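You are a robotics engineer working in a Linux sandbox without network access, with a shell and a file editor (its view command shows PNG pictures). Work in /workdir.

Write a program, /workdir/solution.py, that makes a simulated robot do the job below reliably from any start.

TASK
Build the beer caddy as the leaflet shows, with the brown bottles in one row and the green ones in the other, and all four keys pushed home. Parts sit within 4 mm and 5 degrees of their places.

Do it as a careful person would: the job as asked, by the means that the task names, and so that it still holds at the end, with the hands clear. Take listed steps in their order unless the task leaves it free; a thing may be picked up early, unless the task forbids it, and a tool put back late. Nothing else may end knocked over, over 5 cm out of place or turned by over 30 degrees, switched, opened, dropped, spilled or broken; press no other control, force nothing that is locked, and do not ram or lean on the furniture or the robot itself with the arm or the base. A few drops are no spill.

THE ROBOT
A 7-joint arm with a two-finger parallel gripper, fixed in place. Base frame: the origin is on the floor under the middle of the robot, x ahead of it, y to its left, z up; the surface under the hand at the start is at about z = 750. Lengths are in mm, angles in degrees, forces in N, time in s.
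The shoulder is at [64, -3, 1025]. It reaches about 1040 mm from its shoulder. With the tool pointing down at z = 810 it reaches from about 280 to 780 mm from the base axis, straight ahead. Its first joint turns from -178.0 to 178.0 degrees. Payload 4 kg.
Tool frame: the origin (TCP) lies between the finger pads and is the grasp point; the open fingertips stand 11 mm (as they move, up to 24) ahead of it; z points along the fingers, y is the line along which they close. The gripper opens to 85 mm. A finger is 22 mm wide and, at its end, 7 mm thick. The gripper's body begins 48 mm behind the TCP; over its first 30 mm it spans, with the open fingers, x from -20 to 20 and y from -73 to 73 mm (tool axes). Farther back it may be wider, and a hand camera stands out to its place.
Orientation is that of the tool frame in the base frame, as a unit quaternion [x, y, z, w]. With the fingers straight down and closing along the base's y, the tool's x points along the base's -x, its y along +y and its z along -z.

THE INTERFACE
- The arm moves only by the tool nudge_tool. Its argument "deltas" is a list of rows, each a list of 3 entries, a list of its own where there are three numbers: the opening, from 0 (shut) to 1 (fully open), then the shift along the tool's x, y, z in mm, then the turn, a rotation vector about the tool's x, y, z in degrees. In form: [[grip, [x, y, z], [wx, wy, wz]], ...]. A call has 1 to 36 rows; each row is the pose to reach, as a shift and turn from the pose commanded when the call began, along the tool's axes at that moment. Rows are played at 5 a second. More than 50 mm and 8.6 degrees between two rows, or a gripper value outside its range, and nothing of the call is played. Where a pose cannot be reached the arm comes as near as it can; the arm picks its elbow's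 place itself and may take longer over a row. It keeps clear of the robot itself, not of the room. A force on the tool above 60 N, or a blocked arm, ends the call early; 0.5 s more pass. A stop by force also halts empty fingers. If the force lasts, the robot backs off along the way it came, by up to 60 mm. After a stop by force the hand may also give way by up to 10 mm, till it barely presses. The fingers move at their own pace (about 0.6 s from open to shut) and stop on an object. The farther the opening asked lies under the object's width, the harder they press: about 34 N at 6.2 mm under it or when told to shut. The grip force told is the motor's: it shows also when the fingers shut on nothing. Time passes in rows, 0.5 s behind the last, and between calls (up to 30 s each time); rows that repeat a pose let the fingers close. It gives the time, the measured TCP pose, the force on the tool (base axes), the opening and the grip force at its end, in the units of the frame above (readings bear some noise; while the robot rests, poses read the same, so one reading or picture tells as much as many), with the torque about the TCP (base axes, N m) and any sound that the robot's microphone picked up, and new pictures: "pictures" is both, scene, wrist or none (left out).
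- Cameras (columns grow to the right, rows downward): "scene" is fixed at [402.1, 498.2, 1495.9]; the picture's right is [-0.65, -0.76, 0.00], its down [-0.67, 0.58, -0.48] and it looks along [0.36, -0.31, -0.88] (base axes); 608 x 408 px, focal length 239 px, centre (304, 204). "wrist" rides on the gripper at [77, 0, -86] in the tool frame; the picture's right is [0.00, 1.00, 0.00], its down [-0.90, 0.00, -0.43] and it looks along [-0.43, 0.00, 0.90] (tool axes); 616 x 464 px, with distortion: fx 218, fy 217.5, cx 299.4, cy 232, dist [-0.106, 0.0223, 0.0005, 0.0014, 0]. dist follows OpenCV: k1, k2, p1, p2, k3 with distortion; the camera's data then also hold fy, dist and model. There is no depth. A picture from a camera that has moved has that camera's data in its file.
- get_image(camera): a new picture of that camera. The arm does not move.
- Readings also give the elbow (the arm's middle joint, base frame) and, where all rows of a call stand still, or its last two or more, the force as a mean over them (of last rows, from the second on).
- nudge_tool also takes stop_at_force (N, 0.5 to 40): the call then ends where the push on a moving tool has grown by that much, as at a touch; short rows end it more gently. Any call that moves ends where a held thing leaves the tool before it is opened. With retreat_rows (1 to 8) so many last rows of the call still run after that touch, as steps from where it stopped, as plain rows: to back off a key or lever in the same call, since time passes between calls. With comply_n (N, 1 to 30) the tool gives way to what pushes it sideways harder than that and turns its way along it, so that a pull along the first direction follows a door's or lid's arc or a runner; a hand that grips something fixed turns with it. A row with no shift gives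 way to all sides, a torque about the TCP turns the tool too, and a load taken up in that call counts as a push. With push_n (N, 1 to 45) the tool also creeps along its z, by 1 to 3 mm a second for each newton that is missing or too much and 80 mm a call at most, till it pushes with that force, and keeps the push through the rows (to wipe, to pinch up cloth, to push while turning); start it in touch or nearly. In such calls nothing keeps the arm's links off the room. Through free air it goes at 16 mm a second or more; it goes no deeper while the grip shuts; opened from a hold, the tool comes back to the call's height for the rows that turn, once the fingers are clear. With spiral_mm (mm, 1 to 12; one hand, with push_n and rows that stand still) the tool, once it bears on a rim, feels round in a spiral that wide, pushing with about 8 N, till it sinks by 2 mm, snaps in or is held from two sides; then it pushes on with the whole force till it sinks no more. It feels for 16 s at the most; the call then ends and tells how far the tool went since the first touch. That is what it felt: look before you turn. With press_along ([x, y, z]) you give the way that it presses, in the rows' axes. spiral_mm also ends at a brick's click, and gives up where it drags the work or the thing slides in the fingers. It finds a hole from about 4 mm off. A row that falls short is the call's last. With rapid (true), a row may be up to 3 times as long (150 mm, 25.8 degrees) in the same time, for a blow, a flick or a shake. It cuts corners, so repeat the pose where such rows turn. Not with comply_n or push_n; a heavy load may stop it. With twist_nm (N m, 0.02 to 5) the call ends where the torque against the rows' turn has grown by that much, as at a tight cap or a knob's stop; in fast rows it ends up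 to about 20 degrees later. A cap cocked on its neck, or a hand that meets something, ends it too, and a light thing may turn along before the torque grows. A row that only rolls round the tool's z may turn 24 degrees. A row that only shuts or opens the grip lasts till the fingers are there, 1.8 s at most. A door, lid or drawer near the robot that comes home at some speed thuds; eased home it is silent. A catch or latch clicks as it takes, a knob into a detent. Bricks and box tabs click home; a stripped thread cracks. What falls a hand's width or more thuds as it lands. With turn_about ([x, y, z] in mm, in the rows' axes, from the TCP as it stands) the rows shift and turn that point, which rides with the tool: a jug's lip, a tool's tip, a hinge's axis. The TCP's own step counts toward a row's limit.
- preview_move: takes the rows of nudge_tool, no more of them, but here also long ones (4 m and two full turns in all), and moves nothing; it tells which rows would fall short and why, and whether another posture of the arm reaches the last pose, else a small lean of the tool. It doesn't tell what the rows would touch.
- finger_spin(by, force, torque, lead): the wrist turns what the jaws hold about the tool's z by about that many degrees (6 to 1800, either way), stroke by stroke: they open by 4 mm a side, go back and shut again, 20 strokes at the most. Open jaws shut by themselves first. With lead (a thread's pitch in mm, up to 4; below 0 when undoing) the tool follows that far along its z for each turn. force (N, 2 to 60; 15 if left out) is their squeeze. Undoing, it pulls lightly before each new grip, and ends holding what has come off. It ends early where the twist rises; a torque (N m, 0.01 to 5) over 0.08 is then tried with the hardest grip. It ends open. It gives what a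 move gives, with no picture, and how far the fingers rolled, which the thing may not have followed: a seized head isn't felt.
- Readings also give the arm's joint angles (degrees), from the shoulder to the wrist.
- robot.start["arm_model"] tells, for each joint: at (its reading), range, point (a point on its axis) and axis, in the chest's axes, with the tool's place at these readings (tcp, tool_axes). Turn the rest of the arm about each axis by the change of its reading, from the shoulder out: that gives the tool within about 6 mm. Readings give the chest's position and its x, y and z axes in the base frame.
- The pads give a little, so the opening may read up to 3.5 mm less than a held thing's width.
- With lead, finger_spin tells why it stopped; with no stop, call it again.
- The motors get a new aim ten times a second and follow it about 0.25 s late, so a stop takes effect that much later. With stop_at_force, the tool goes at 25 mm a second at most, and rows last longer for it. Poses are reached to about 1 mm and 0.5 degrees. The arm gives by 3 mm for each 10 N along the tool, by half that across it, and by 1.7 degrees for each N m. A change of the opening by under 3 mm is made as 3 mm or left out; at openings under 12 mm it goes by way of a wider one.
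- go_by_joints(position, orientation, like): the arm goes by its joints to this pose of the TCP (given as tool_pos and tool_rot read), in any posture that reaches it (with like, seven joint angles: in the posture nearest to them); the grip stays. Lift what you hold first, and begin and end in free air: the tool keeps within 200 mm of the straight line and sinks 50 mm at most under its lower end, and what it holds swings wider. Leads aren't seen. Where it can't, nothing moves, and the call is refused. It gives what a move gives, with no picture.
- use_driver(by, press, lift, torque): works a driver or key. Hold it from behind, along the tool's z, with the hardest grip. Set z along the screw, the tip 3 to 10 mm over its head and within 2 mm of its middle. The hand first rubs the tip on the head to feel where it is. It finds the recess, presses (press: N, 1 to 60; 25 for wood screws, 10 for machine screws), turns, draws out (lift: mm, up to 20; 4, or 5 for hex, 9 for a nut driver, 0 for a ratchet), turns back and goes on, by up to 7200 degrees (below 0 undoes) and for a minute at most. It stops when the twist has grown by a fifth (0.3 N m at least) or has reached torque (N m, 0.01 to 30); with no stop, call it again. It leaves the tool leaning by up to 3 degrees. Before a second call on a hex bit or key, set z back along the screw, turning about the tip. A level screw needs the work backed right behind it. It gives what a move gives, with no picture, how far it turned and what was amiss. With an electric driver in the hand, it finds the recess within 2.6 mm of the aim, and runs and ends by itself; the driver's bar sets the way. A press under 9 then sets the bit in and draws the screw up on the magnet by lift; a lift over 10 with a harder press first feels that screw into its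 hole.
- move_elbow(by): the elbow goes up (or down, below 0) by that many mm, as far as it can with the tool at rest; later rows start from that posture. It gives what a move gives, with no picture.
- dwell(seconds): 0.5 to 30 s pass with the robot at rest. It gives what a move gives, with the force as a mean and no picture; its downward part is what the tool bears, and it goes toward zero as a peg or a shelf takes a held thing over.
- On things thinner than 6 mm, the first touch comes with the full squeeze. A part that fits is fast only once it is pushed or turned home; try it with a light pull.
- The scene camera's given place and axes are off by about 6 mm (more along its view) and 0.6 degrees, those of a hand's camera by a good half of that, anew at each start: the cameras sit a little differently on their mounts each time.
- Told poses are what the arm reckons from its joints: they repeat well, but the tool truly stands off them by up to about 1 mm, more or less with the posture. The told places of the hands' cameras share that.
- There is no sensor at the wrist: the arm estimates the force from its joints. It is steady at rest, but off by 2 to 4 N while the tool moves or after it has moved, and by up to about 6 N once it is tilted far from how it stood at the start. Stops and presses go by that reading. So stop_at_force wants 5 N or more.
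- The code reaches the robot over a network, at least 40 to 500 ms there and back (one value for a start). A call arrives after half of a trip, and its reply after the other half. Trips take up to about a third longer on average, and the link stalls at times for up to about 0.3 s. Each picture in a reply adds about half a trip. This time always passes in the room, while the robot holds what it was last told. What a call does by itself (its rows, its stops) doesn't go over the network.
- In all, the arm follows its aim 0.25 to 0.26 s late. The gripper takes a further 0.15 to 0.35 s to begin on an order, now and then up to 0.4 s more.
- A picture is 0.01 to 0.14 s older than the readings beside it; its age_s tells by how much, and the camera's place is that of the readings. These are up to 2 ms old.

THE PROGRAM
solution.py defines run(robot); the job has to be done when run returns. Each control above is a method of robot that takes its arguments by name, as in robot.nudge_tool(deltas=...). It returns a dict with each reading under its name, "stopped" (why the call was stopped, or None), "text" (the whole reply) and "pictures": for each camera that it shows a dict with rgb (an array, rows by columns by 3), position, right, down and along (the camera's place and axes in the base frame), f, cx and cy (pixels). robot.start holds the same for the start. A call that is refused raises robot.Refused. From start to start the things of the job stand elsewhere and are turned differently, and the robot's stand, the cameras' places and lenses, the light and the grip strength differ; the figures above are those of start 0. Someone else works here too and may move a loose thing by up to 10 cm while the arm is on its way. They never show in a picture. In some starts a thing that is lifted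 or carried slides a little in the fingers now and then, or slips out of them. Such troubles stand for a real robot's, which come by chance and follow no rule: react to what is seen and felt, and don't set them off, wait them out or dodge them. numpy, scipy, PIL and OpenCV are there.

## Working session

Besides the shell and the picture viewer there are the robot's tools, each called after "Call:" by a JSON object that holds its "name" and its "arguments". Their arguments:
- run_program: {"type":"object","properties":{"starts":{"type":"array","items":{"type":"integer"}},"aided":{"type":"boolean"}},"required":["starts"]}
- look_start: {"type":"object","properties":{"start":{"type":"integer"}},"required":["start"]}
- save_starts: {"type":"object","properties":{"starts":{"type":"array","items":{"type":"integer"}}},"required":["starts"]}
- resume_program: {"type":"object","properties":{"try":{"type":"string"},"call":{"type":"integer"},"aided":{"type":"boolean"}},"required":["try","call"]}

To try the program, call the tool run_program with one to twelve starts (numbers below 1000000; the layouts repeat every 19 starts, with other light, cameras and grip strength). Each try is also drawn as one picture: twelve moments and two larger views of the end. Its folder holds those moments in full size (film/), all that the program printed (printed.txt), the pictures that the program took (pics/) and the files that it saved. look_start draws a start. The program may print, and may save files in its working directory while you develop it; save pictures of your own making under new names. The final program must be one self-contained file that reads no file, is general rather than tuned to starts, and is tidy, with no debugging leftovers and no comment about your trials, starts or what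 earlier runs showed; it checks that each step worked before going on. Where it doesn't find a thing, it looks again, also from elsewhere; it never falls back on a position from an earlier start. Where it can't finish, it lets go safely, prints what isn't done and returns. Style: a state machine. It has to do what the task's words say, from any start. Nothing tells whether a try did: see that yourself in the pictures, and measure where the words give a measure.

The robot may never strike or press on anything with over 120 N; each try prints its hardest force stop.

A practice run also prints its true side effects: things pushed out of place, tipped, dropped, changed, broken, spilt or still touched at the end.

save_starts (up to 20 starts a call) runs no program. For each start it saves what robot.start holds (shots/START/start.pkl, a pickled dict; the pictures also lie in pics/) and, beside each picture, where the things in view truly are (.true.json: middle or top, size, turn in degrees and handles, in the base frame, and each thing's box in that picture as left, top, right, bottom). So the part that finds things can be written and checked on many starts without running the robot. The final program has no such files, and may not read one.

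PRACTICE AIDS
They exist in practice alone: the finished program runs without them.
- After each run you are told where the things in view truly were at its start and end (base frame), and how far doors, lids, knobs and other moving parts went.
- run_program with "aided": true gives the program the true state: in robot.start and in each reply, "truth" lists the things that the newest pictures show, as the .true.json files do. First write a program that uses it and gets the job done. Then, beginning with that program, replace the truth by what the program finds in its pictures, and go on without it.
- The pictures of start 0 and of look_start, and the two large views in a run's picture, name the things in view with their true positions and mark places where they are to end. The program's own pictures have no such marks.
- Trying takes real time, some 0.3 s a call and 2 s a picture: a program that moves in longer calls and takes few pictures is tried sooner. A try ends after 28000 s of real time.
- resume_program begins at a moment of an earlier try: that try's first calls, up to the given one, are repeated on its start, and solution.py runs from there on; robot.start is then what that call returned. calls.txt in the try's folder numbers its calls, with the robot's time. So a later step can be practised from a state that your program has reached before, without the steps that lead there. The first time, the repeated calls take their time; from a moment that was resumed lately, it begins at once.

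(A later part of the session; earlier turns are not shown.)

```bash
cd /workdir && ls && wc -l src/*.py dbg.py && cat runs/009_start5/detail.txt | head -100
```

```text
cal.pkl
colours.pkl
dbg.py
dev.py
e1.py
e2.py
e3.py
e4.py
e5.py
geo.py
lib0.py
mk.sh
mkd.sh
mont.py
mount0.npy
pics
runs
shots
show.py
solution.py
src
start0
sv
t1.py
t10.py
t11.py
t12.py
t13.py
t14.py
t15.py
t16.py
t17.py
t18.py
t19.py
t2.py
t20.py
t21.py
t22.py
t3.py
t4.py
t5.py
t6.py
t7.py
t8.py
t9.py
up.py
v
worlds.pkl
  220 src/a_geom.py
   96 src/b_parts.py
  226 src/c_view.py
  132 src/d_kinds.py
  327 src/e_find.py
  132 src/f_arm.py
  379 src/g_plan.py
  284 src/h_job.py
  113 dbg.py
 1909 total
RISE  call 1 t 0 real 1 job 0
   #2 rows 2 sf None p [ 459.5  -15.8 1110.2] F [ 0.1  0.5 -1.8] w 85.2 q [-49  27 -75  80  26  92 157]  {"joints allow a turn about the tool's z of": [360.0, -50.0]}
   #2 STOP None {"joints allow a turn about the tool's z of": [360.0, -50.0]} [ 0.1  0.5 -1.8]
SURVEY  call 2 t 1 real 1 job 0
   #3 rows 18 sf None p [ 430.1 -280.1 1130.2] F [-0.4  0.9 -1.8] w 85.2 q [-60  26 -40  64  16  96  79]  {"joints allow a turn about the tool's z of": [270.0, -120.0]}
   #3 STOP None {"joints allow a turn about the tool's z of": [270.0, -120.0]} [-0.4  0.9 -1.8]
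   #5 rows 9 sf None p [ 449.4    0.2 1130. ] F [-1.3 -0.9 -1.1] w 85.2 q [-39  17 -54  78  13  92  77]  {"joints allow a turn about the tool's z of": [260.0, -140.0]}
   #5 STOP None {"joints allow a turn about the tool's z of": [260.0, -140.0]} [-1.3 -0.9 -1.1]
   #7 rows 10 sf None p [ 429.3  330.2 1129.9] F [-1.7 -1.2 -0.8] w 85.2 q [ 16  35 -57  56  30 102  68]  {"joints allow a turn about the tool's z of": [270.0, -120.0]}
   #7 STOP None {"joints allow a turn about the tool's z of": [270.0, -120.0]} [-1.7 -1.2 -0.8]
   #9 rows 5 sf None p [ 430.3  470.1 1109.8] F [ 0.4 -1.2 -0.1] w 85.2 q [ 43  49 -44  25  34 111  44]  {"joints allow a turn about the tool's z of": [220.0, -130.0]}
   #9 STOP None {"joints allow a turn about the tool's z of": [220.0, -130.0]} [ 0.4 -1.2 -0.1]
   #11 rows 12 sf None p [ 540.3  329.2 1080.6] F [-0.6 -1.3 -0.7] w 85.2 q [ 22  44 -36  41  24 100 -21]  {"joints allow a turn about the tool's z of": [170.0, -210.0]}
   #11 STOP None {"joints allow a turn about the tool's z of": [170.0, -210.0]} [-0.6 -1.3 -0.7]
   #13 rows 8 sf None p [ 600.    59.8 1080.2] F [-1.4 -0.9 -1.3] w 85.2 q [ -8  36 -32  54  18  94 -18]  {"joints allow a turn about the tool's z of": [170.0, -210.0]}
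   #13 STOP None {"joints allow a turn about the tool's z of": [170.0, -210.0]} [-1.4 -0.9 -1.3]
   #15 rows 11 sf None p [ 470.3  179.8 1129.4] F [ 0.7 -1.5 -1.9] w 85.2 q [  10   20  -20   68    7   93 -105]  {"joints allow a turn about the tool's z of": [80.0, -320.0]}
   #15 STOP None {"joints allow a turn about the tool's z of": [80.0, -320.0]} [ 0.7 -1.5 -1.9]
   #17 rows 10 sf None p [ 470.5 -149.9 1129.7] F [-1.9  0.3 -1. ] w 85.2 q [-23  17  -4  71   1  92 -86]  {"joints allow a turn about the tool's z of": [90.0, -300.0]}
   #17 STOP None {"joints allow a turn about the tool's z of": [90.0, -300.0]} [-1.9  0.3 -1. ]
   mount [1.12, -1.26, 1.16, 0.14, 0.27, 0.13] (array([540.2, -52.6]), np.float64(160.44), 'T-est [-0.8  0.1  0. ] yaw -0.4 tilt 0/0.0') (0.6s)
   [0] key pic [4, 6, 8, 10, 12, 14, 16, 18] score 0.92 at [668.4 145.2 772. ] z [  0.   0. 100.] T-est [-1.3  0.2  0. ] yaw 1.5 tilt 0/0.0 (1.0s)
   [1] key pic [4, 6, 8, 10, 12, 14, 16, 18] score 1.00 at [480.5 165.  780. ] z [  0.   0. 100.] T-est [-0.8 -0.7  0. ] yaw -0.5 tilt 0/0.0 (1.0s)
   [2] key pic [4, 6, 8, 10, 12, 14, 16, 18] score 0.95 at [555.3 185.2 780. ] z [  0.   0. 100.] T-est [-1.1  0.9  0. ] yaw -0.5 tilt 0/0.0 (1.2s)
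   [3] key pic [4, 6, 8, 10, 12, 14, 16, 18] score 0.79 at [280.7 211.1 761. ] z [  0. 100.   0.] T-est [ 1.2  0.  -0.2] yaw 1.4 tilt 90/90.0 (0.9s)
   [4] stock pic [4, 6, 8, 10, 12, 14, 16, 18] ['handl 479,221 t0', 'short 414,-263 t0', 'short 574,-260 t0', 'long  495,-306 t0', 'side 495,-350 t0', 'side 496,-394 t0', 'end 497,-438 t0', 'end 498,-482 t0', 'brown 454,300 t0', 'brown 565,286 t0', 'brown 322,297 t0', 'green 491,395 t0', 'green 583,377 t0', 'green 374,377 t0', 'key 480,164 t0', 'key 555,185 t0', 'key 668,145 t0', 'key 280,211 t90'] (10.2s)
CALIBRATE  call 18 t 26 real 40 job 0
   #19 rows 11 sf None p [541.2 -29.8 900.2] F [-0.3 -0.5 -1.7] w 85.2 q [ -9  32  -9  92   6  57 -91]  {"joints allow a turn about the tool's z of": [140.0, -310.0]}
   #19 STOP None {"joints allow a turn about the tool's z of": [140.0, -310.0]} [-0.3 -0.5 -1.7]
   #21 rows 33 sf None p [559.  -20.2 896.5] F [-1.2 -1.7 -0.2] w 85.2 q [ -7  49 -33  73  40  88  29]  {"joints allow a turn about the tool's z of": [280.0, -160.0]}
   #21 STOP None {"joints allow a turn about the tool's z of": [280.0, -160.0]} [-1.2 -1.7 -0.2]
   #23 rows 17 sf None p [506.6 -33.9 896.8] F [-1.7  1.4  0. ] w 85.2 q [-34  29 -53 121  69  42  84]  {"joints allow a turn about the tool's z of": [360.0, -100.0]}
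   #23 STOP None {"joints allow a turn about the tool's z of": [360.0, -100.0]} [-1.7  1.4  0. ]
   #25 rows 21 sf None p [578.5 -52.  897.3] F [-1.2 -1.1 -1.1] w 85.2 q [-13  58 -23  49  18 101  -5]  {"joints allow a turn about the tool's z of": [190.0, -200.0]}
   #25 STOP None {"joints allow a turn about the tool's z of": [190.0, -200.0]} [-1.2 -1.1 -1.1]
   mount [1.28, -1.59, 1.16, 0.11, 0.27, 0.11] (array([540.4, -52.7]), np.float64(160.42), 'T-est [-0.6  0.1  0. ] yaw -0.4 tilt 0/0.0') (0.5s)
   site (array([470. , -49.2]), 90) (14.3s)
PLAN  call 26 t 70 real 77 job 0
   plan set down the floor: floor at [540.4 -52.7 763. ] tilt 0 g0 -> [470.  -49.2 750. ] (0.2s)
INSPECT  call 26 t 70 real 77 job 0
PICK  call 26 t 70 real 77 job 0
   #27 rows 8 sf None p [650.9 -91.7 828.7] F [-0.5  0.1 -1.4] w 85.2 q [-18  52 -19  68  17  62 -22]  {"joints allow a turn about the tool's z of": [190.0, -220.0]}
   #27 STOP None {"joints allow a turn about the tool's z of": [190.0, -220.0]} [-0.5  0.1 -1.4]
   [5] refit pic [28] floor d [-1.  -0.4  0.8] sh 0.13 n 51 T-est [ 71.3 -56.    0. ] yaw -0.2 tilt 0/0.0 (0.0s)
TROUBLE the floor is not where it was
RECOVER  call 28 t 88 real 86 job 0
```

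```bash
cd /workdir && cat src/a_geom.py src/b_parts.py
```

```text
import copy
import functools
import itertools

import cv2
import numpy as np
from scipy import ndimage
from scipy.sparse import csgraph
from scipy.spatial import ConvexHull
from scipy.spatial.transform import Rotation

TABLE = 750.0
BOARD = 8.0
UP = np.array([0.0, 0.0, 1.0])


# ---------------------------------------------------------------- poses (4 x 4, mm, degrees)

def shift(x=0.0, y=0.0, z=0.0):
    T = np.eye(4)
    T[:3, 3] = x, y, z
    return T


def turn(x=0.0, y=0.0, z=0.0):
    T = np.eye(4)
    T[:3, :3] = cv2.Rodrigues(np.radians([x, y, z]))[0]
    return T


def inv(T):
    out = np.eye(4)
    out[:3, :3] = T[:3, :3].T
    out[:3, 3] = -T[:3, :3].T @ T[:3, 3]
    return out


def carry(T, points):
    return np.asarray(points, float) @ T[:3, :3].T + T[:3, 3]


def screw(v):
    return shift(*v[:3]) @ turn(*v[3:])


def unscrew(T):
    return np.r_[T[:3, 3], Rotation.from_matrix(T[:3, :3]).as_rotvec(degrees=True)]


def flat(x, y, z, yaw):
    return shift(x, y, z) @ turn(z=yaw)


def yaw_of(T):
    return np.degrees(np.arctan2(T[1, 0], T[0, 0]))


def tilt_of(T):
    return np.degrees(np.arccos(np.clip(T[2, 2], -1, 1)))


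def bearing(v):
    return np.degrees(np.arctan2(v[1], v[0]))


def wrap(angle, period=360.0):
    return (angle + period / 2) % period - period / 2


def norm(v):
    return np.linalg.norm(v, axis=-1)


def ramp(x, zero, one):
    return np.clip((x - zero) / (one - zero), 0, 1)


def raised(T, dz):
    return shift(z=dz) @ T


def hand_pose(point, heading, pitch=0.0):
    """Fingers down, the camera behind them as seen along the heading; pitch swings them forward."""
    return shift(*point) @ turn(z=heading) @ turn(y=180.0 - pitch)


# ---------------------------------------------------------------- shapes

def box(xs, ys, zs):
    return np.array(list(itertools.product(xs, ys, zs)), float)


def plate(outline, thickness):
    """A convex outline in x and z, with its thickness along y."""
    return np.array([(x, y, z) for x, z in outline for y in (-thickness / 2, thickness / 2)], float)


def mirrored(solids, axis):
    flip = np.ones(3)
    flip[axis] = -1
    return list(solids) + [s * flip for s in solids]


def circle(radius, z, count=12):
    angles = np.linspace(0, 2 * np.pi, count, endpoint=False)
    return np.c_[radius * np.cos(angles), radius * np.sin(angles), np.full(count, float(z))]


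def hull_of(corners):
    """Face planes and edges of a convex solid."""
    equations = ConvexHull(corners).equations
    planes = equations[np.unique(np.round(equations, 4) + 0.0, axis=0, return_index=True)[1]]
    touching = np.abs(corners @ planes[:, :3].T + planes[:, 3]) < 1e-3
    edges = [(corners[i], corners[j]) for i, j in itertools.combinations(range(len(corners)), 2)
             if np.sum(touching[i] & touching[j]) >= 2 and norm(corners[i] - corners[j]) > 1e-3]
    return planes, edges


def skin(solid, spacing):
    """Points all over a convex solid's surface."""
    planes, edges = hull_of(solid)
    points = [np.linspace(a, b, int(norm(b - a) / spacing) + 2) for a, b in edges]
    for plane in planes:
        face = solid[np.abs(solid @ plane[:3] + plane[3]) < 1e-3]
        middle = face.mean(0)
        axes = np.linalg.svd(face - middle)[2][:2]
        steps = np.arange(-12, 13) * 2.0 * spacing
        grid = middle + box(steps, steps, [0])[:, :2] @ axes
        points.append(grid[(grid @ planes[:, :3].T + planes[:, 3]).max(1) < 1e-3])
    return np.unique(np.round(np.vstack(points), 1), axis=0)


class Shape:
    """A union of convex solids."""

    def __init__(self, solids, spacing=3.0):
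        self.solids, self.spacing = solids, spacing
        self.hulls = [hull_of(s) for s in solids]
        most = max(len(p) for p, _ in self.hulls)
        self.planes = np.array([p[np.arange(most) % len(p)] for p, _ in self.hulls])
        self.bounds = np.array([(s.min(0), s.max(0)) for s in solids])
        self.corners = np.vstack(solids)
        self.low, self.high = self.corners.min(0), self.corners.max(0)
        self.centre = (self.low + self.high) / 2
        self.radius = norm(self.high - self.low) / 2

    def surface(self):
        return np.vstack([skin(s, 3 * self.spacing) for s in self.solids])

    def creases(self):
        """Points along the edges that show, and the edges' directions there."""
        points, ways = [], []
        for a, b in (edge for _, edges in self.hulls for edge in edges):
            length = norm(b - a)
            if length < 3.5:
                continue
            count = int((length - 2.5) / self.spacing) + 1
            way = (b - a) / length
            on_edge = (a + b) / 2 + (np.arange(count) - (count - 1) / 2)[:, None] * self.spacing * way
            u = np.cross(way, [0.3, 0.5, 0.81])
            u /= norm(u)
            ring = circle(0.2, 0, 24) @ np.array([u, np.cross(way, u), way])
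            inside = self.heights((on_edge[:, None] + ring).reshape(-1, 3)).max(2).min(1) < 1e-6
            filled = inside.reshape(count, -1).mean(1)
            real = (np.abs(filled - 0.5) > 0.09) & (filled < 0.95)
            points.append(on_edge[real])
            ways.append(np.tile(way, (real.sum(), 1)))
        return np.vstack(points), np.vstack(ways)

    def edges(self, eye):
        return self.creases

    def heights(self, points):
        flat_planes = self.planes.reshape(-1, 4)
        return (points @ flat_planes[:, :3].T + flat_planes[:, 3]).reshape(len(points), *self.planes.shape[:2])

    def distance(self, points):
        """Distance from the shape, on the safe side; below 0 inside."""
        beyond = np.maximum(self.bounds[:, 0] - points[:, None], points[:, None] - self.bounds[:, 1])
        by_bounds, by_faces = norm(np.maximum(beyond, 0)), self.heights(points).max(2)
        return np.where(by_faces > 0, np.maximum(by_bounds, by_faces), by_faces).min(1)

    def hides(self, eye, points, grow=-0.05):
        """Whether the shape lies between the eye and each point."""
        at_eye = self.heights(eye[None]) - grow
        slope = self.heights(points) - grow - at_eye
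        slope[np.abs(slope) < 1e-9] = 1e-9
        crossing = -at_eye / slope
        enter = np.where(slope < 0, crossing, 0.0).max(2)
        leave = np.where(slope > 0, crossing, 1.0).min(2)
        return (np.maximum(enter, 0.0) < np.minimum(leave, 1.0)).any(1)


class Round(Shape):
    """A stack of cut cones (r0, z0, r1, z1) round the z axis, with some rims (r, z) that show as edges."""

    def __init__(self, cones, rims):
        super().__init__([np.vstack([circle(r0, z0), circle(r1, z1)]) for r0, z0, r1, z1 in cones], 4.0)
        self.cones, self.rims = np.array(cones, float), np.vstack([circle(r, z, 36) for r, z in rims])

    def edges(self, eye):
        points, ways = [self.rims], [np.cross(UP, self.rims) / norm(self.rims[:, :2])[:, None]]
        for r0, z0, r1, z1 in self.cones:
            slope = (r1 - r0) / (z1 - z0)
            facing = (r0 + slope * (eye[2] - z0)) / max(norm(eye[:2]), 1e-6)
            if abs(facing) < 0.98 and z1 - z0 > 8:
                heights = np.arange(z0 + 3, z1 - 2, self.spacing)[:, None]
                for angle in np.arctan2(eye[1], eye[0]) + np.arccos(facing) * np.array([1, -1]):
                    out = np.array([np.cos(angle), np.sin(angle), 0])
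                    points.append((r0 + slope * (heights - z0)) * out + heights * UP)
                    ways.append(np.tile((UP + slope * out) / np.hypot(1, slope), (len(heights), 1)))
        return np.vstack(points), np.vstack(ways)

    def distance(self, points):
        r, z = norm(points[:, :2])[:, None], points[:, 2:]
        r0, z0, r1, z1 = self.cones.T
        slope = (r1 - r0) / (z1 - z0)
        return np.maximum((r - r0 - slope * (z - z0)) / np.hypot(1, slope), np.maximum(z0 - z, z - z1)).min(1)


# ---------------------------------------------------------------- the parts
# Each part stands on its origin, with x along its length and z up.

def frame(xs, ys, zs, hole_xs, hole_ys):
    """A flat box with an upright hole."""
    return [box((xs[0], hole_xs[0]), ys, zs), box((hole_xs[1], xs[1]), ys, zs),
            box(hole_xs, (ys[0], hole_ys[0]), zs), box(hole_xs, (hole_ys[1], ys[1]), zs)]


def tapered(x0, x1, ys, zs, bevel):
    return np.vstack([box([x0], ys, zs), box([x1], (ys[0] + bevel, ys[1] - bevel), (zs[0] + bevel, zs[1] - bevel))])


FLOOR = Shape(
    mirrored([box((-96, 96), (3.5, 62), (14, 26)), box((-96, 96), (44, 60), (0, 14))], 1)
    + [box((-96, 96), (-3.5, 3.5), (14, 21))]
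    + mirrored(frame((96, 133), (-30, 30), (14, 26), (108, 123), (-5.5, 5.5))
               + [tapered(133, 136, (-30, 30), (14, 26), 2)], 0))

END = Shape(
    [box((-30.5, 30.5), (-6, 6), (0, 13.5)), box((-30.5, 30.5), (-6, 6), (26.5, 75))]
    + mirrored([box((30.5, 86), (-6, 6), (0, 75)),
                plate([(72.5, 75), (86, 75), (86, 115), (74.5, 115), (72.5, 113)], 12),
                plate([(0, 75), (62.5, 75), (62.5, 113), (60.5, 115), (0, 115)], 12),
                plate([(11.5, 115), (56, 115), (27, 260), (19, 268), (11.5, 268)], 12)], 0)
    + [box((-11.5, 11.5), (-6, 6), (115, 237.6)), box((-11.5, 11.5), (-6, 6), (254.6, 268))])
SIDE = Shape([box((-122, 122), (-4.5, 4.5), (40, 80)), box((-95.5, 95.5), (-4.5, 4.5), (0, 40))]
             + mirrored([box((108.5, 122), (-4.5, 4.5), (0, 40))], 0))
LONG = Shape([np.vstack([box((-95, 95), (-3, 3), (3, 35)), box((-93, 93), (-1.5, 1.5), [0])]),
              plate([(-28.5, 35), (28.5, 35), (28.5, 63), (26.5, 65), (-26.5, 65), (-28.5, 63)], 6)]
             + mirrored([plate([(35.5, 35), (95, 35), (95, 65), (37.5, 65), (35.5, 63)], 6)], 0))
SHORT = Shape([box((-62, 62), (-3, 3), (30, 60))]
              + mirrored([plate([(3.5, 30), (62, 30), (62, 2), (60, 0), (5.5, 0), (3.5, 2)], 6)], 0))
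HANDLE = Shape([box((-108, 108), (-11, 11), (0, 16))]
               + mirrored([box((108, 123), (5.5, 11), (0, 16)), box((108, 123), (-11, -5.5), (0, 16)),
                           box((123, 133), (-11, 11), (0, 16)), tapered(133, 136, (-11, 11), (0, 16), 2)], 0))
KEY = Shape([np.vstack([box((-7, 7), (-5, 5), (2.5, 22)), box((-5, 5), (-3, 3), [0])]),
             box((-7, 7), (-11, 11), (22, 44))], 2.0)
BOTTLE = Round([(27.6, 0, 27.6, 105), (27.6, 105, 13, 150), (13, 150, 13, 186), (14, 186, 14, 191)],
               [(27.6, 0), (14, 191)])

RACK_PITCH = 44.0
RACK = Shape([box((-158, 158), (-196, 66), (-BOARD, 0))]
             + [box((x - reach, x + reach), (RACK_PITCH * row + side * (half + 0.5), RACK_PITCH * row + side * (half + 8.5)),
                    (0, 22))
                for x, row, half, reach in ((-80, 1, 3, 45), (80, 1, 3, 45), (0, 0, 3, 65), (0, -1, 4.5, 65),
                                            (0, -2, 4.5, 65), (0, -3, 6, 65), (0, -4, 6, 65)) for side in (1, -1)])
SOCKETS = np.array([(x, -54.0, 0.0) for x in (-120, -40, 40, 120)])
SOCKET_TOP = 24.0
TRAY = Shape([box((-158, 158), (-80, 190), (-BOARD, 0))]
             + [box((x - 11.5, x + 11.5), (y - 14, y + 14), (0, SOCKET_TOP)) for x, y, _ in SOCKETS]
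             + mirrored([box((65, 75), (-19, 19), (0, 12))] + mirrored([box((65, 75), (11.5, 19), (12, 26))], 1), 0))
LEAFLET_SLOPE = 0.65
LEAFLET = Shape([box((-213, 213), (-3, 200), (0, 6)),
                 np.vstack([box((-213, 213), (-3, 170), [0]), box((-213, 213), (158, 170), [252])])])
PEDESTAL = Shape([box((-150, 150), (-110, 110), (0, 1100))])


# ---------------------------------------------------------------- the hand (tool frame)

def fingertip(opening):
    """How far the fingertips stand ahead of the TCP."""
    return -32.8 + np.sqrt(57.5 ** 2 - (opening / 2 - 5.5) ** 2)


def link(a, b, radius, half_width):
    """A bar between two points in y and z."""
    ends = np.vstack([circle(radius, 0, 6)[:, :2] + end for end in (a, b)])
    return np.array([(x, y, z) for x in (-half_width, half_width) for y, z in ends[ConvexHull(ends).vertices]])


WRIST = Shape([box((-20, 20), (-22, 22), (-78, -49)), np.vstack([box((-20, 20), (-38, 38), (-78, -64)), circle(38, -104, 8)]),
               np.vstack([circle(39, -104, 8), circle(39, -230, 8)]),
               np.vstack([circle(41, -230, 8), circle(60, -290, 8), circle(60, -365, 8)]),
               box((-53, -30), (-16, 16), (-118, -84)), box((35, 80), (-45, 45), (-170, -135)),
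               box((35, 98), (-13, 13), (-135, -105)), box((65, 98), (-13, 13), (-105, -83))], 4.0)


@functools.lru_cache(maxsize=None)
def fingers(opening):
    half, tip = opening / 2, fingertip(opening)
    swing = np.radians(33.2) - np.arcsin((half - 5.5) / 57.5)
    knuckle = 30.6 + 31.7 * np.cos(swing), -83.5 + 31.7 * np.sin(swing)
    inner, outer = (half + 7.5, tip - 44.5), (half + 25.5, tip - 51)
    return Shape(mirrored([box((-11, 11), (half, half + 7.5), (tip - 38, tip)),
                           np.vstack([box((-8, 8), (half + 7, half + 12), [tip - 6]),
                                      box((-8, 8), (half + 7, half + 14), [tip - 38])]),
                           link(inner, outer, 7, 13), link((13.2, -77.5), inner, 6, 18.5),
                           link(knuckle, outer, 7, 13.5), link((30.6, -83.5), knuckle, 7, 13.5)], 1), 2.0)


@functools.lru_cache(maxsize=None)
def hand_points(opening):
    return np.vstack([fingers(opening).surface, WRIST.surface])
```

```bash
cd /workdir && cat src/c_view.py src/d_kinds.py
```

```text
# ---------------------------------------------------------------- pictures

class Camera:
    """What all pictures of a camera share: its place on the hand, the correction of its told pose, its white balance."""

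    def __init__(self):
        self.place, self.mount, self.gains = np.eye(4), np.eye(4), np.ones(3, np.float32)


class View:
    """One picture with its place, and with the hand's pose and opening at that time."""

    def __init__(self, picture, camera, tool, opening):
        self.rgb = np.asarray(picture["rgb"])[..., :3].astype(np.float32)
        u, _, vt = np.linalg.svd(np.array([picture["right"], picture["down"], picture["along"]], float).T)
        self.told = shift(*picture["position"])
        self.told[:3, :3] = u @ vt
        self.camera, self.tool, self.opening = camera, tool, int(round(opening))
        self.focal = np.array([picture["f"], picture.get("fy", picture["f"])], float)
        self.middle = np.array([picture["cx"], picture["cy"]], float)
        self.lens = np.array(picture.get("dist", np.zeros(5)), float)

    @property
    def pose(self):
        return self.told @ self.camera.mount

    @property
    def eye(self):
        return self.pose[:3, 3]

    def pixels(self, points, pose=None):
        local = carry(inv(self.pose if pose is None else pose), points)
        depth = np.maximum(local[..., 2], 1e-3)
        x, y = local[..., 0] / depth, local[..., 1] / depth
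        r2 = np.minimum(x * x + y * y, 9.0)
        k1, k2, p1, p2, k3 = self.lens
        radial = 1 + r2 * (k1 + r2 * (k2 + r2 * k3))
        bent = np.stack([x * radial + 2 * p1 * x * y + p2 * (r2 + 2 * x * x),
                         y * radial + p1 * (r2 + 2 * y * y) + 2 * p2 * x * y], -1)
        return np.clip(bent * self.focal + self.middle, -1e4, 1e4)

    def rays(self, pixels):
        matrix = np.array([[self.focal[0], 0, self.middle[0]], [0, self.focal[1], self.middle[1]], [0, 0, 1]])
        ideal = cv2.undistortPointsIter(np.asarray(pixels, float).reshape(-1, 1, 2), matrix, self.lens, None, None,
                                        (cv2.TERM_CRITERIA_COUNT, 20, 0))[:, 0]
        rays = np.c_[ideal, np.ones(len(ideal))] @ self.pose[:3, :3].T
        return rays / norm(rays)[:, None]

    def on_level(self, pixels, z):
        rays = self.rays(pixels)
        return self.eye + rays * ((z - self.eye[2]) / np.minimum(rays[:, 2], -1e-3))[:, None]

    def frames(self, pixels, border=3):
        height, width = self.rgb.shape[:2]
        return ((pixels >= border) & (pixels <= (width - 1 - border, height - 1 - border))).all(-1)

    def around(self, solids):
        """A mask that is 0 on some convex solids, and 1 elsewhere."""
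        mask = np.ones(self.rgb.shape[:2], np.uint8)
        for solid in solids:
            points = np.linspace(solid[:, None], solid, 7).reshape(-1, 3)
            points = points[(points - self.eye) @ self.pose[:3, 2] > 0.2 * norm(points - self.eye)]
            if len(points):
                cv2.fillConvexPoly(mask, cv2.convexHull(np.round(self.pixels(points)).astype(np.int32)), 0)
        return cv2.erode(mask, np.ones((4, 4)), borderValue=0).astype(np.float32)

    def unmasked(self):
        return self.around([carry(self.tool, solid) for solid in fingers(self.opening).solids + WRIST.solids[:2]])

    def ignoring(self, bodies):
        """This view with the bodies masked, as the hand is."""
        view = copy.copy(self)
        view.colours = self.colours
        view.unmasked = self.unmasked * self.around([carry(T, solid) for shape, T in bodies for solid in shape.solids])
        return view

    def colours(self):
        """For each material, how much each pixel looks like it."""
        red, green, blue = np.log(cv2.GaussianBlur(self.rgb, (3, 3), 0.5) * self.camera.gains + 6).transpose(2, 0, 1)
        warm, cool, light = red - green, blue - green, red - np.log(120.0)
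        plain = ramp(warm, -0.16, -0.07) * ramp(warm, 0.47, 0.35)
        found = {
            "table": ramp(warm, -0.06, -0.14) * ramp(cool, -0.48, -0.38),
            "paint": ramp(warm, -0.1, -0.25) * ramp(cool, -0.48, -0.38),
            "wood": plain * ramp(light, -0.1, 0.25) * ramp(cool, -0.15, -0.32) * ramp(cool, -1.05, -0.85),
            "bright": plain * ramp(light, -0.05, 0.3) * ramp(cool, -1.05, -0.85),
            "white": ramp(np.abs(warm), 0.16, 0.09) * ramp(cool, -0.26, -0.16) * ramp(light, -0.5, -0.15),
            "board": ramp(warm, 0.0, 0.07) * ramp(warm, 0.32, 0.22) * ramp(light, 0.3, 0.0) * ramp(cool, -0.42, -0.32),
            "walnut": ramp(warm, 0.14, 0.24) * ramp(warm, 0.55, 0.42) * ramp(light, 0.45, 0.2) * ramp(cool, -0.55, -0.42),
            "orange": ramp(warm + 0.5 * cool, 0.08, 0.22)
            * np.maximum(ramp(light + 0.6 * warm, 0.3, 0.65), ramp(warm, 0.45, 0.65)),
            "gold": ramp(cool, -0.65, -0.9) * ramp(warm, -0.02, 0.08) * ramp(warm, 0.55, 0.43),
            "brown": ramp(warm, 0.0, 0.4) * ramp(light + 0.6 * warm, 0.65, 0.3),
            "green": ramp(warm, -0.12, -0.28) * ramp(cool, -0.3, -0.48)}
        found["amber"] = np.maximum(found["brown"], found["gold"])
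        found["pale ale"] = np.maximum(found["green"], 0.4 * found["white"])
        found["shank"] = np.maximum.reduce([found["bright"] * ramp(cool, -0.05, -0.2), 0.5 * found["orange"],
                                            0.8 * ramp(warm + cool, -0.15, -0.28) * plain])
        return {name: image.astype(np.float32) for name, image in found.items()}

    def sees(self, points, things=()):
        """Which points are in the picture, and neither behind the hand nor behind one of the things."""
        pixels = self.pixels(points)
        seen = self.frames(pixels) & (sample(self.unmasked, pixels) > 0.9)
        for shape, T in things:
            back = inv(T)
            which = np.flatnonzero(seen)
            eye, local = carry(back, self.eye), carry(back, points[which])
            ray = local - eye
            nearest = np.clip(ray @ (shape.centre - eye) / np.sum(ray * ray, 1), 0, 1)
            near = norm(eye + ray * nearest[:, None] - shape.centre) < shape.radius + 3
            if near.any():
                seen[which[near][shape.hides(eye, local[near])]] = False
        return seen


def sample(image, pixels):
    """The image at an array of pixels."""
    count = pixels.size // 2
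    table = np.zeros((-(-count // 256) * 256 + 256, 2), np.float32)
    table[:count] = pixels.reshape(-1, 2)
    values = cv2.remap(image, table.reshape(-1, 256, 2), None, cv2.INTER_LINEAR, borderMode=cv2.BORDER_REPLICATE)
    return values.reshape(len(table), -1)[:count].reshape(pixels.shape[:-1] + image.shape[2:])


def balance(views):
    """Sets the camera's white balance by the table's green."""
    spots = box(np.arange(280, 900, 15), np.arange(-600, 600, 15), [TABLE])
    seen = np.vstack([sample(view.rgb, view.pixels(spots[view.sees(spots)])) for view in views]) + 6
    tints = np.log(seen / seen[:, 1:2])
    green = (tints[:, 0] < -0.08) & (tints[:, 2] > -0.5) & (tints[:, 2] < 0.15)
    if green.mean() > 0.1:
        views[0].camera.gains = np.exp((-0.24, 0, -0.18) - np.median(tints[green], 0)).astype(np.float32)


def evidence(views, colour, points, doubt=0.05):
    """How much the points look like a material, as a mean over the views that show them."""
    total, weight = 0.0, doubt
    for view in views:
        pixels, ray = view.pixels(points), view.eye - points
        steep = np.maximum(ray[..., 2] ** 2 / np.sum(ray * ray, -1), 0.3)
        shown = sample(view.unmasked, pixels) * steep
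        total, weight = total + shown * sample(view.colours[colour], pixels), weight + shown
    return total / weight


def find_edges(view, points, ways, reach):
    """For model edge points: the nearby picture edge, the direction across it, and its contrast."""
    at = view.pixels(points)
    along = view.pixels(points + 0.5 * ways) - at
    along /= np.maximum(norm(along), 1e-9)[:, None]
    across = along[:, ::-1] * (1, -1)
    steps = np.arange(-reach - 2.0, reach + 2.01, 0.5)
    line = at[:, None] + steps[None, :, None] * across[:, None]
    profile = sum(sample(view.rgb, line + k * along[:, None]) for k in (-1.0, 0.0, 1.0)) / 3
    slope = norm(ndimage.gaussian_filter1d(profile, 1.3, axis=1, order=1, mode="nearest")) * 2
    inner = slope[:, 1:-1]
    peaks = (inner >= slope[:, :-2]) & (inner > slope[:, 2:]) & (np.abs(steps[1:-1]) <= reach)
    merit = np.sqrt(inner) * peaks * np.exp(-(steps[1:-1] / reach) ** 2)
    best = merit.argmax(1) + 1
    rows = np.arange(len(at))
    before, top, after = slope[rows, best - 1], slope[rows, best], slope[rows, best + 1]
    offset = steps[best] + 0.25 * np.clip((after - before) / np.maximum(2 * top - before - after, 1e-6), -1, 1)
    return at + offset[:, None] * across, across, top * (merit.max(1) > 0)


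class Fit:
    """The outcome of fitting: values, their spread, and how many edge points of the leading things the pictures
    bear out, as a share and as a count."""

    def __init__(self, values, spread, share, count):
        self.values, self.spread, self.share, self.count = values, spread, share, count


def fit_edges(views, layout, leeway, reaches=(6, 4, 3, 2, 2), others=(), mount=None, start=None, group=1):
    """Finds the values for which the things of layout(values, view) lie best on the pictures' edges.

    leeway is how far each value is expected to be from 0; mount(values) may give the camera's correction. The
    first `group` things are those whose agreement is counted.
    """
    leeway = np.asarray(leeway, float)
    values = np.zeros(len(leeway)) if start is None else np.array(start, float)
    spread, share, count = leeway, 0.0, 0
    for reach in reaches:
        if mount:
            views[0].camera.mount = mount(values)
        matches = []
        for view in views:
            things = layout(values, view)
            for index, (shape, T) in enumerate(things):
                points, ways = shape.edges(carry(inv(T), view.eye))
                seen = view.sees(carry(T, points), list(things) + list(others))
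                if seen.any():
                    found = find_edges(view, carry(T, points[seen]), ways[seen] @ T[:3, :3].T, reach)
                    matches.append((view, index, points[seen], *found))
        if not matches:
            break

        def misses(trial):
            placed = {view: layout(trial, view) for view in views}
            correction = mount(trial) if mount else None
            return np.concatenate([
                np.sum((view.pixels(carry(placed[view][index][1], points),
                                    None if correction is None else view.told @ correction) - target) * across, 1)
                for view, index, points, target, across, _ in matches])

        contrast = np.concatenate([m[-1] for m in matches])
        trust = np.clip((contrast - 3.0) / 15.0, 0, 1)
        base = misses(values)
        slopes = np.array([(misses(values + 0.01 * e) - base) / 0.01 for e in np.eye(len(values))]).T
        step = np.zeros(len(values))
        for scale in np.geomspace(reach / 1.5, max(0.4, reach / 5), 5):
            weight = trust / (1 + ((base + slopes @ step) / scale) ** 2) ** 2
            normal = (slopes.T * weight) @ slopes + np.diag(1 / leeway ** 2)
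            step = -np.linalg.solve(normal, slopes.T @ (weight * base) + values / leeway ** 2)
        values = values + step
        first = np.concatenate([np.full(len(m[2]), m[1] < group) for m in matches])
        count = int(np.sum(first & (np.abs(base + slopes @ step) < 0.8) & (contrast > 5.0)))
        spread, share = np.sqrt(np.diag(np.linalg.inv(normal))), count / max(first.sum(), 1)
    if mount:
        views[0].camera.mount = mount(values)
    return Fit(values, spread, share, count)


# ---------------------------------------------------------------- kinds of parts, and the world

class Kind:
    """A sort of part: its shape, points (colour, points) by which it is known, and the turns that leave it the same."""

    def __init__(self, name, shape, marks, spins=(0, 180)):
        self.name, self.shape, self.marks = name, shape, marks
        self.symmetries = [turn(z=spin) for spin in spins]
        self.grasps = []


def bottle_kind(name, glass, cap):
    body = np.vstack([circle(r, z, 6) for r, z in ((23, 8), (23, 55), (23, 100), (14, 130), (9, 160), (9, 178))])
    return Kind(name, BOTTLE, [(glass, body), (cap, circle(10, 190, 8))], range(0, 360, 15))


floor_kind = Kind("floor", FLOOR, [("wood", np.vstack([box((-90, -30, 30, 90), (-56, -20, 20, 56), [25]),
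                                                       box((-130, 130), (-24, 24), [25])]))])
end_kind = Kind("end", END, [("bright", np.vstack([box((-78, -45, 45, 78), [0], (40, 68)), box((-45, 45), [0], [130]),
                                                   box((-28, 0, 28), [0], (170, 215)), box((-18, 18), [0], [258])]))])
side_kind = Kind("side", SIDE, [("paint", box((-116, -88, 88, 116), [0], (46, 60, 76)))])
long_kind = Kind("long divider", LONG, [("bright", box((-90, -65, -45, -20, 20, 45, 65, 90), [0], (40, 61)))])
short_kind = Kind("short divider", SHORT, [("bright", box((-57, -35, -12, 12, 35, 57), [0], (36, 56)))])
handle_kind = Kind("handle", HANDLE, [("walnut", box((-130, -95, -55, -20, 20, 55, 95, 130), (-7, 7), [13]))])
key_kind = Kind("key", KEY, [("orange", box((-4, 4), (-7, 7), (26, 40)))])
brown_kind = bottle_kind("brown bottle", "amber", "gold")
green_kind = bottle_kind("green bottle", "pale ale", "white")
BOTTLES = (brown_kind, green_kind)

RACK_SLOTS = ([(short_kind, shift(x, RACK_PITCH)) for x in (-80, 80)]
              + [(kind, shift(y=-RACK_PITCH * row))
                 for row, kind in enumerate((long_kind, side_kind, side_kind, end_kind, end_kind))])
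HANDLE_REST = shift(z=12)


class Grasp:
    """The tool's pose in a part's frame, given by the middle of the fingertips. A rough one serves for stopovers only."""

    def __init__(self, tip, heading, pitch, width, cost, gap=8.0, rough=False):
        self.hold = hand_pose(tip, heading, pitch) @ shift(z=-fingertip(width))
        self.width, self.cost, self.rough = width, cost, rough
        self.opening = int(min(width + 2 * gap, 85))


def edge_grasps(z, width, xs, gap=8.0):
    return [Grasp((x, 0, z), 0, pitch, width, abs(x) / 30 + abs(pitch) / 15, gap) for x in xs for pitch in PITCHES]


def key_grasps():
    """Grasps across either side of the head: in its middle, keeping off the planes of one face and of the shoulder,
    and rough ones for a key that lies in a tight spot."""
    grasps = []

    def add(out, z, lean, cost, gap=6.0, rough=False):
        tip = carry(turn(z=heading), (out, 0, z))
        grasps.append(Grasp(tip, heading + 180, lean, width, cost, gap, rough))
        grasps.append(Grasp(tip, heading, -lean, width, cost + 0.2, gap, rough))

    for heading, width, half in ((0, 22, 7), (90, 14, 11)):
        for lean in (0, 15, 25, 32, 40, 50, 60, 70, 80, 90):
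            sin, cos = np.sin(np.radians(lean)), np.cos(np.radians(lean))
            add(2.5 - half + 11 * cos, 24.5 + 11 * sin, lean, 0.6)
            if lean < 45:
                add(-7 * sin, 33 - 7 * cos, lean, 0.0)
        for lean, z, gap in itertools.product((70, 90, 105, 120), (26, 33, 40), (6, 3.5)):
            for above in (2.5, 9.5 if half == 7 else 12.5):
                out = above - half + 11 * abs(np.cos(np.radians(lean)))
                add(out, z, lean, 2 + abs(z - 33) / 10 + (6 - gap) / 2 + above / 8, gap, True)
    return grasps


PITCHES = (0, 12, -12, 24, -24, 36, -36)
floor_kind.grasps = [Grasp((x + 12 * np.sin(np.radians(pitch)), 0, 10), 0, pitch, 60, abs(pitch) / 15)
                     for x in (-117, 117) for pitch in PITCHES]
end_kind.grasps = [Grasp((x + 19 * np.sin(np.radians(pitch)), 0, z - 19 * np.cos(np.radians(pitch))), 0, pitch, 12,
                         abs(pitch) / 15 + cost) for x, z, cost in ((0, 249, 0), (-13, 255, 1), (13, 255, 1)) for pitch in PITCHES]
side_kind.grasps = edge_grasps(52, 9, (0, 25, -25))
long_kind.grasps = edge_grasps(41, 6, (0, 15, -15))
short_kind.grasps = edge_grasps(38, 6, (-19, 19), 5.0)
handle_kind.grasps = [Grasp((-113 - 11 * np.cos(np.radians(pitch)) + abs(pitch) / 10, 0, -1), 0, pitch, 22,
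                            abs(pitch - 25) / 12) for pitch in (0, 12, 20, 28, 36, 45)]
key_kind.grasps = key_grasps()
brown_kind.grasps = green_kind.grasps = (
    [Grasp((14 * np.sin(np.radians(pitch)), 0, 176 - 14 * np.cos(np.radians(pitch))), 0, pitch, 28, abs(pitch) / 15, 12)
     for pitch in PITCHES]
    + [Grasp((-12 * np.sin(np.radians(lean)), 0, 78 - 12 * np.cos(np.radians(lean))), 0, -lean, 55, 3, 12)
       for lean in (60, 75, 90, 105, 120)])


class Thing:
    """A part and where it is; once built in, `seat` is its pose on the caddy's floor."""

    def __init__(self, kind, pose):
        self.kind, self.shape, self.pose, self.seat = kind, kind.shape, pose, None

    @property
    def middle(self):
        return carry(self.pose, self.shape.centre)


class World:
    def __init__(self):
        self.rack = self.tray = self.leaflet = self.floor = self.site = self.chart = self.table = None
        self.things = []

    def fixtures(self):
        found = [(RACK, self.rack), (TRAY, self.tray), (LEAFLET, self.leaflet), (PEDESTAL, np.eye(4))]
        return [(shape, T) for shape, T in found if T is not None]

    def bodies(self, without=()):
        return self.fixtures() + [(t.shape, t.pose) for t in self.things if t not in without]

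    def loose(self, kind=None):
        return [t for t in self.things if t.seat is None and kind in (None, t.kind)]

    def built(self, kind=None):
        return [t for t in self.things if t.seat is not None and kind in (None, t.kind)]

    def set_caddy(self, pose):
        for thing in self.built():
            thing.pose = pose @ thing.seat

    def ground(self, point):
        """The height of the table or board under a point."""
        for shape, T in ((RACK, self.rack), (TRAY, self.tray)):
            if T is not None:
                local = carry(inv(T), point)[:2]
                if np.all((local > shape.low[:2]) & (local < shape.high[:2])):
                    return TABLE + BOARD
        return TABLE
```

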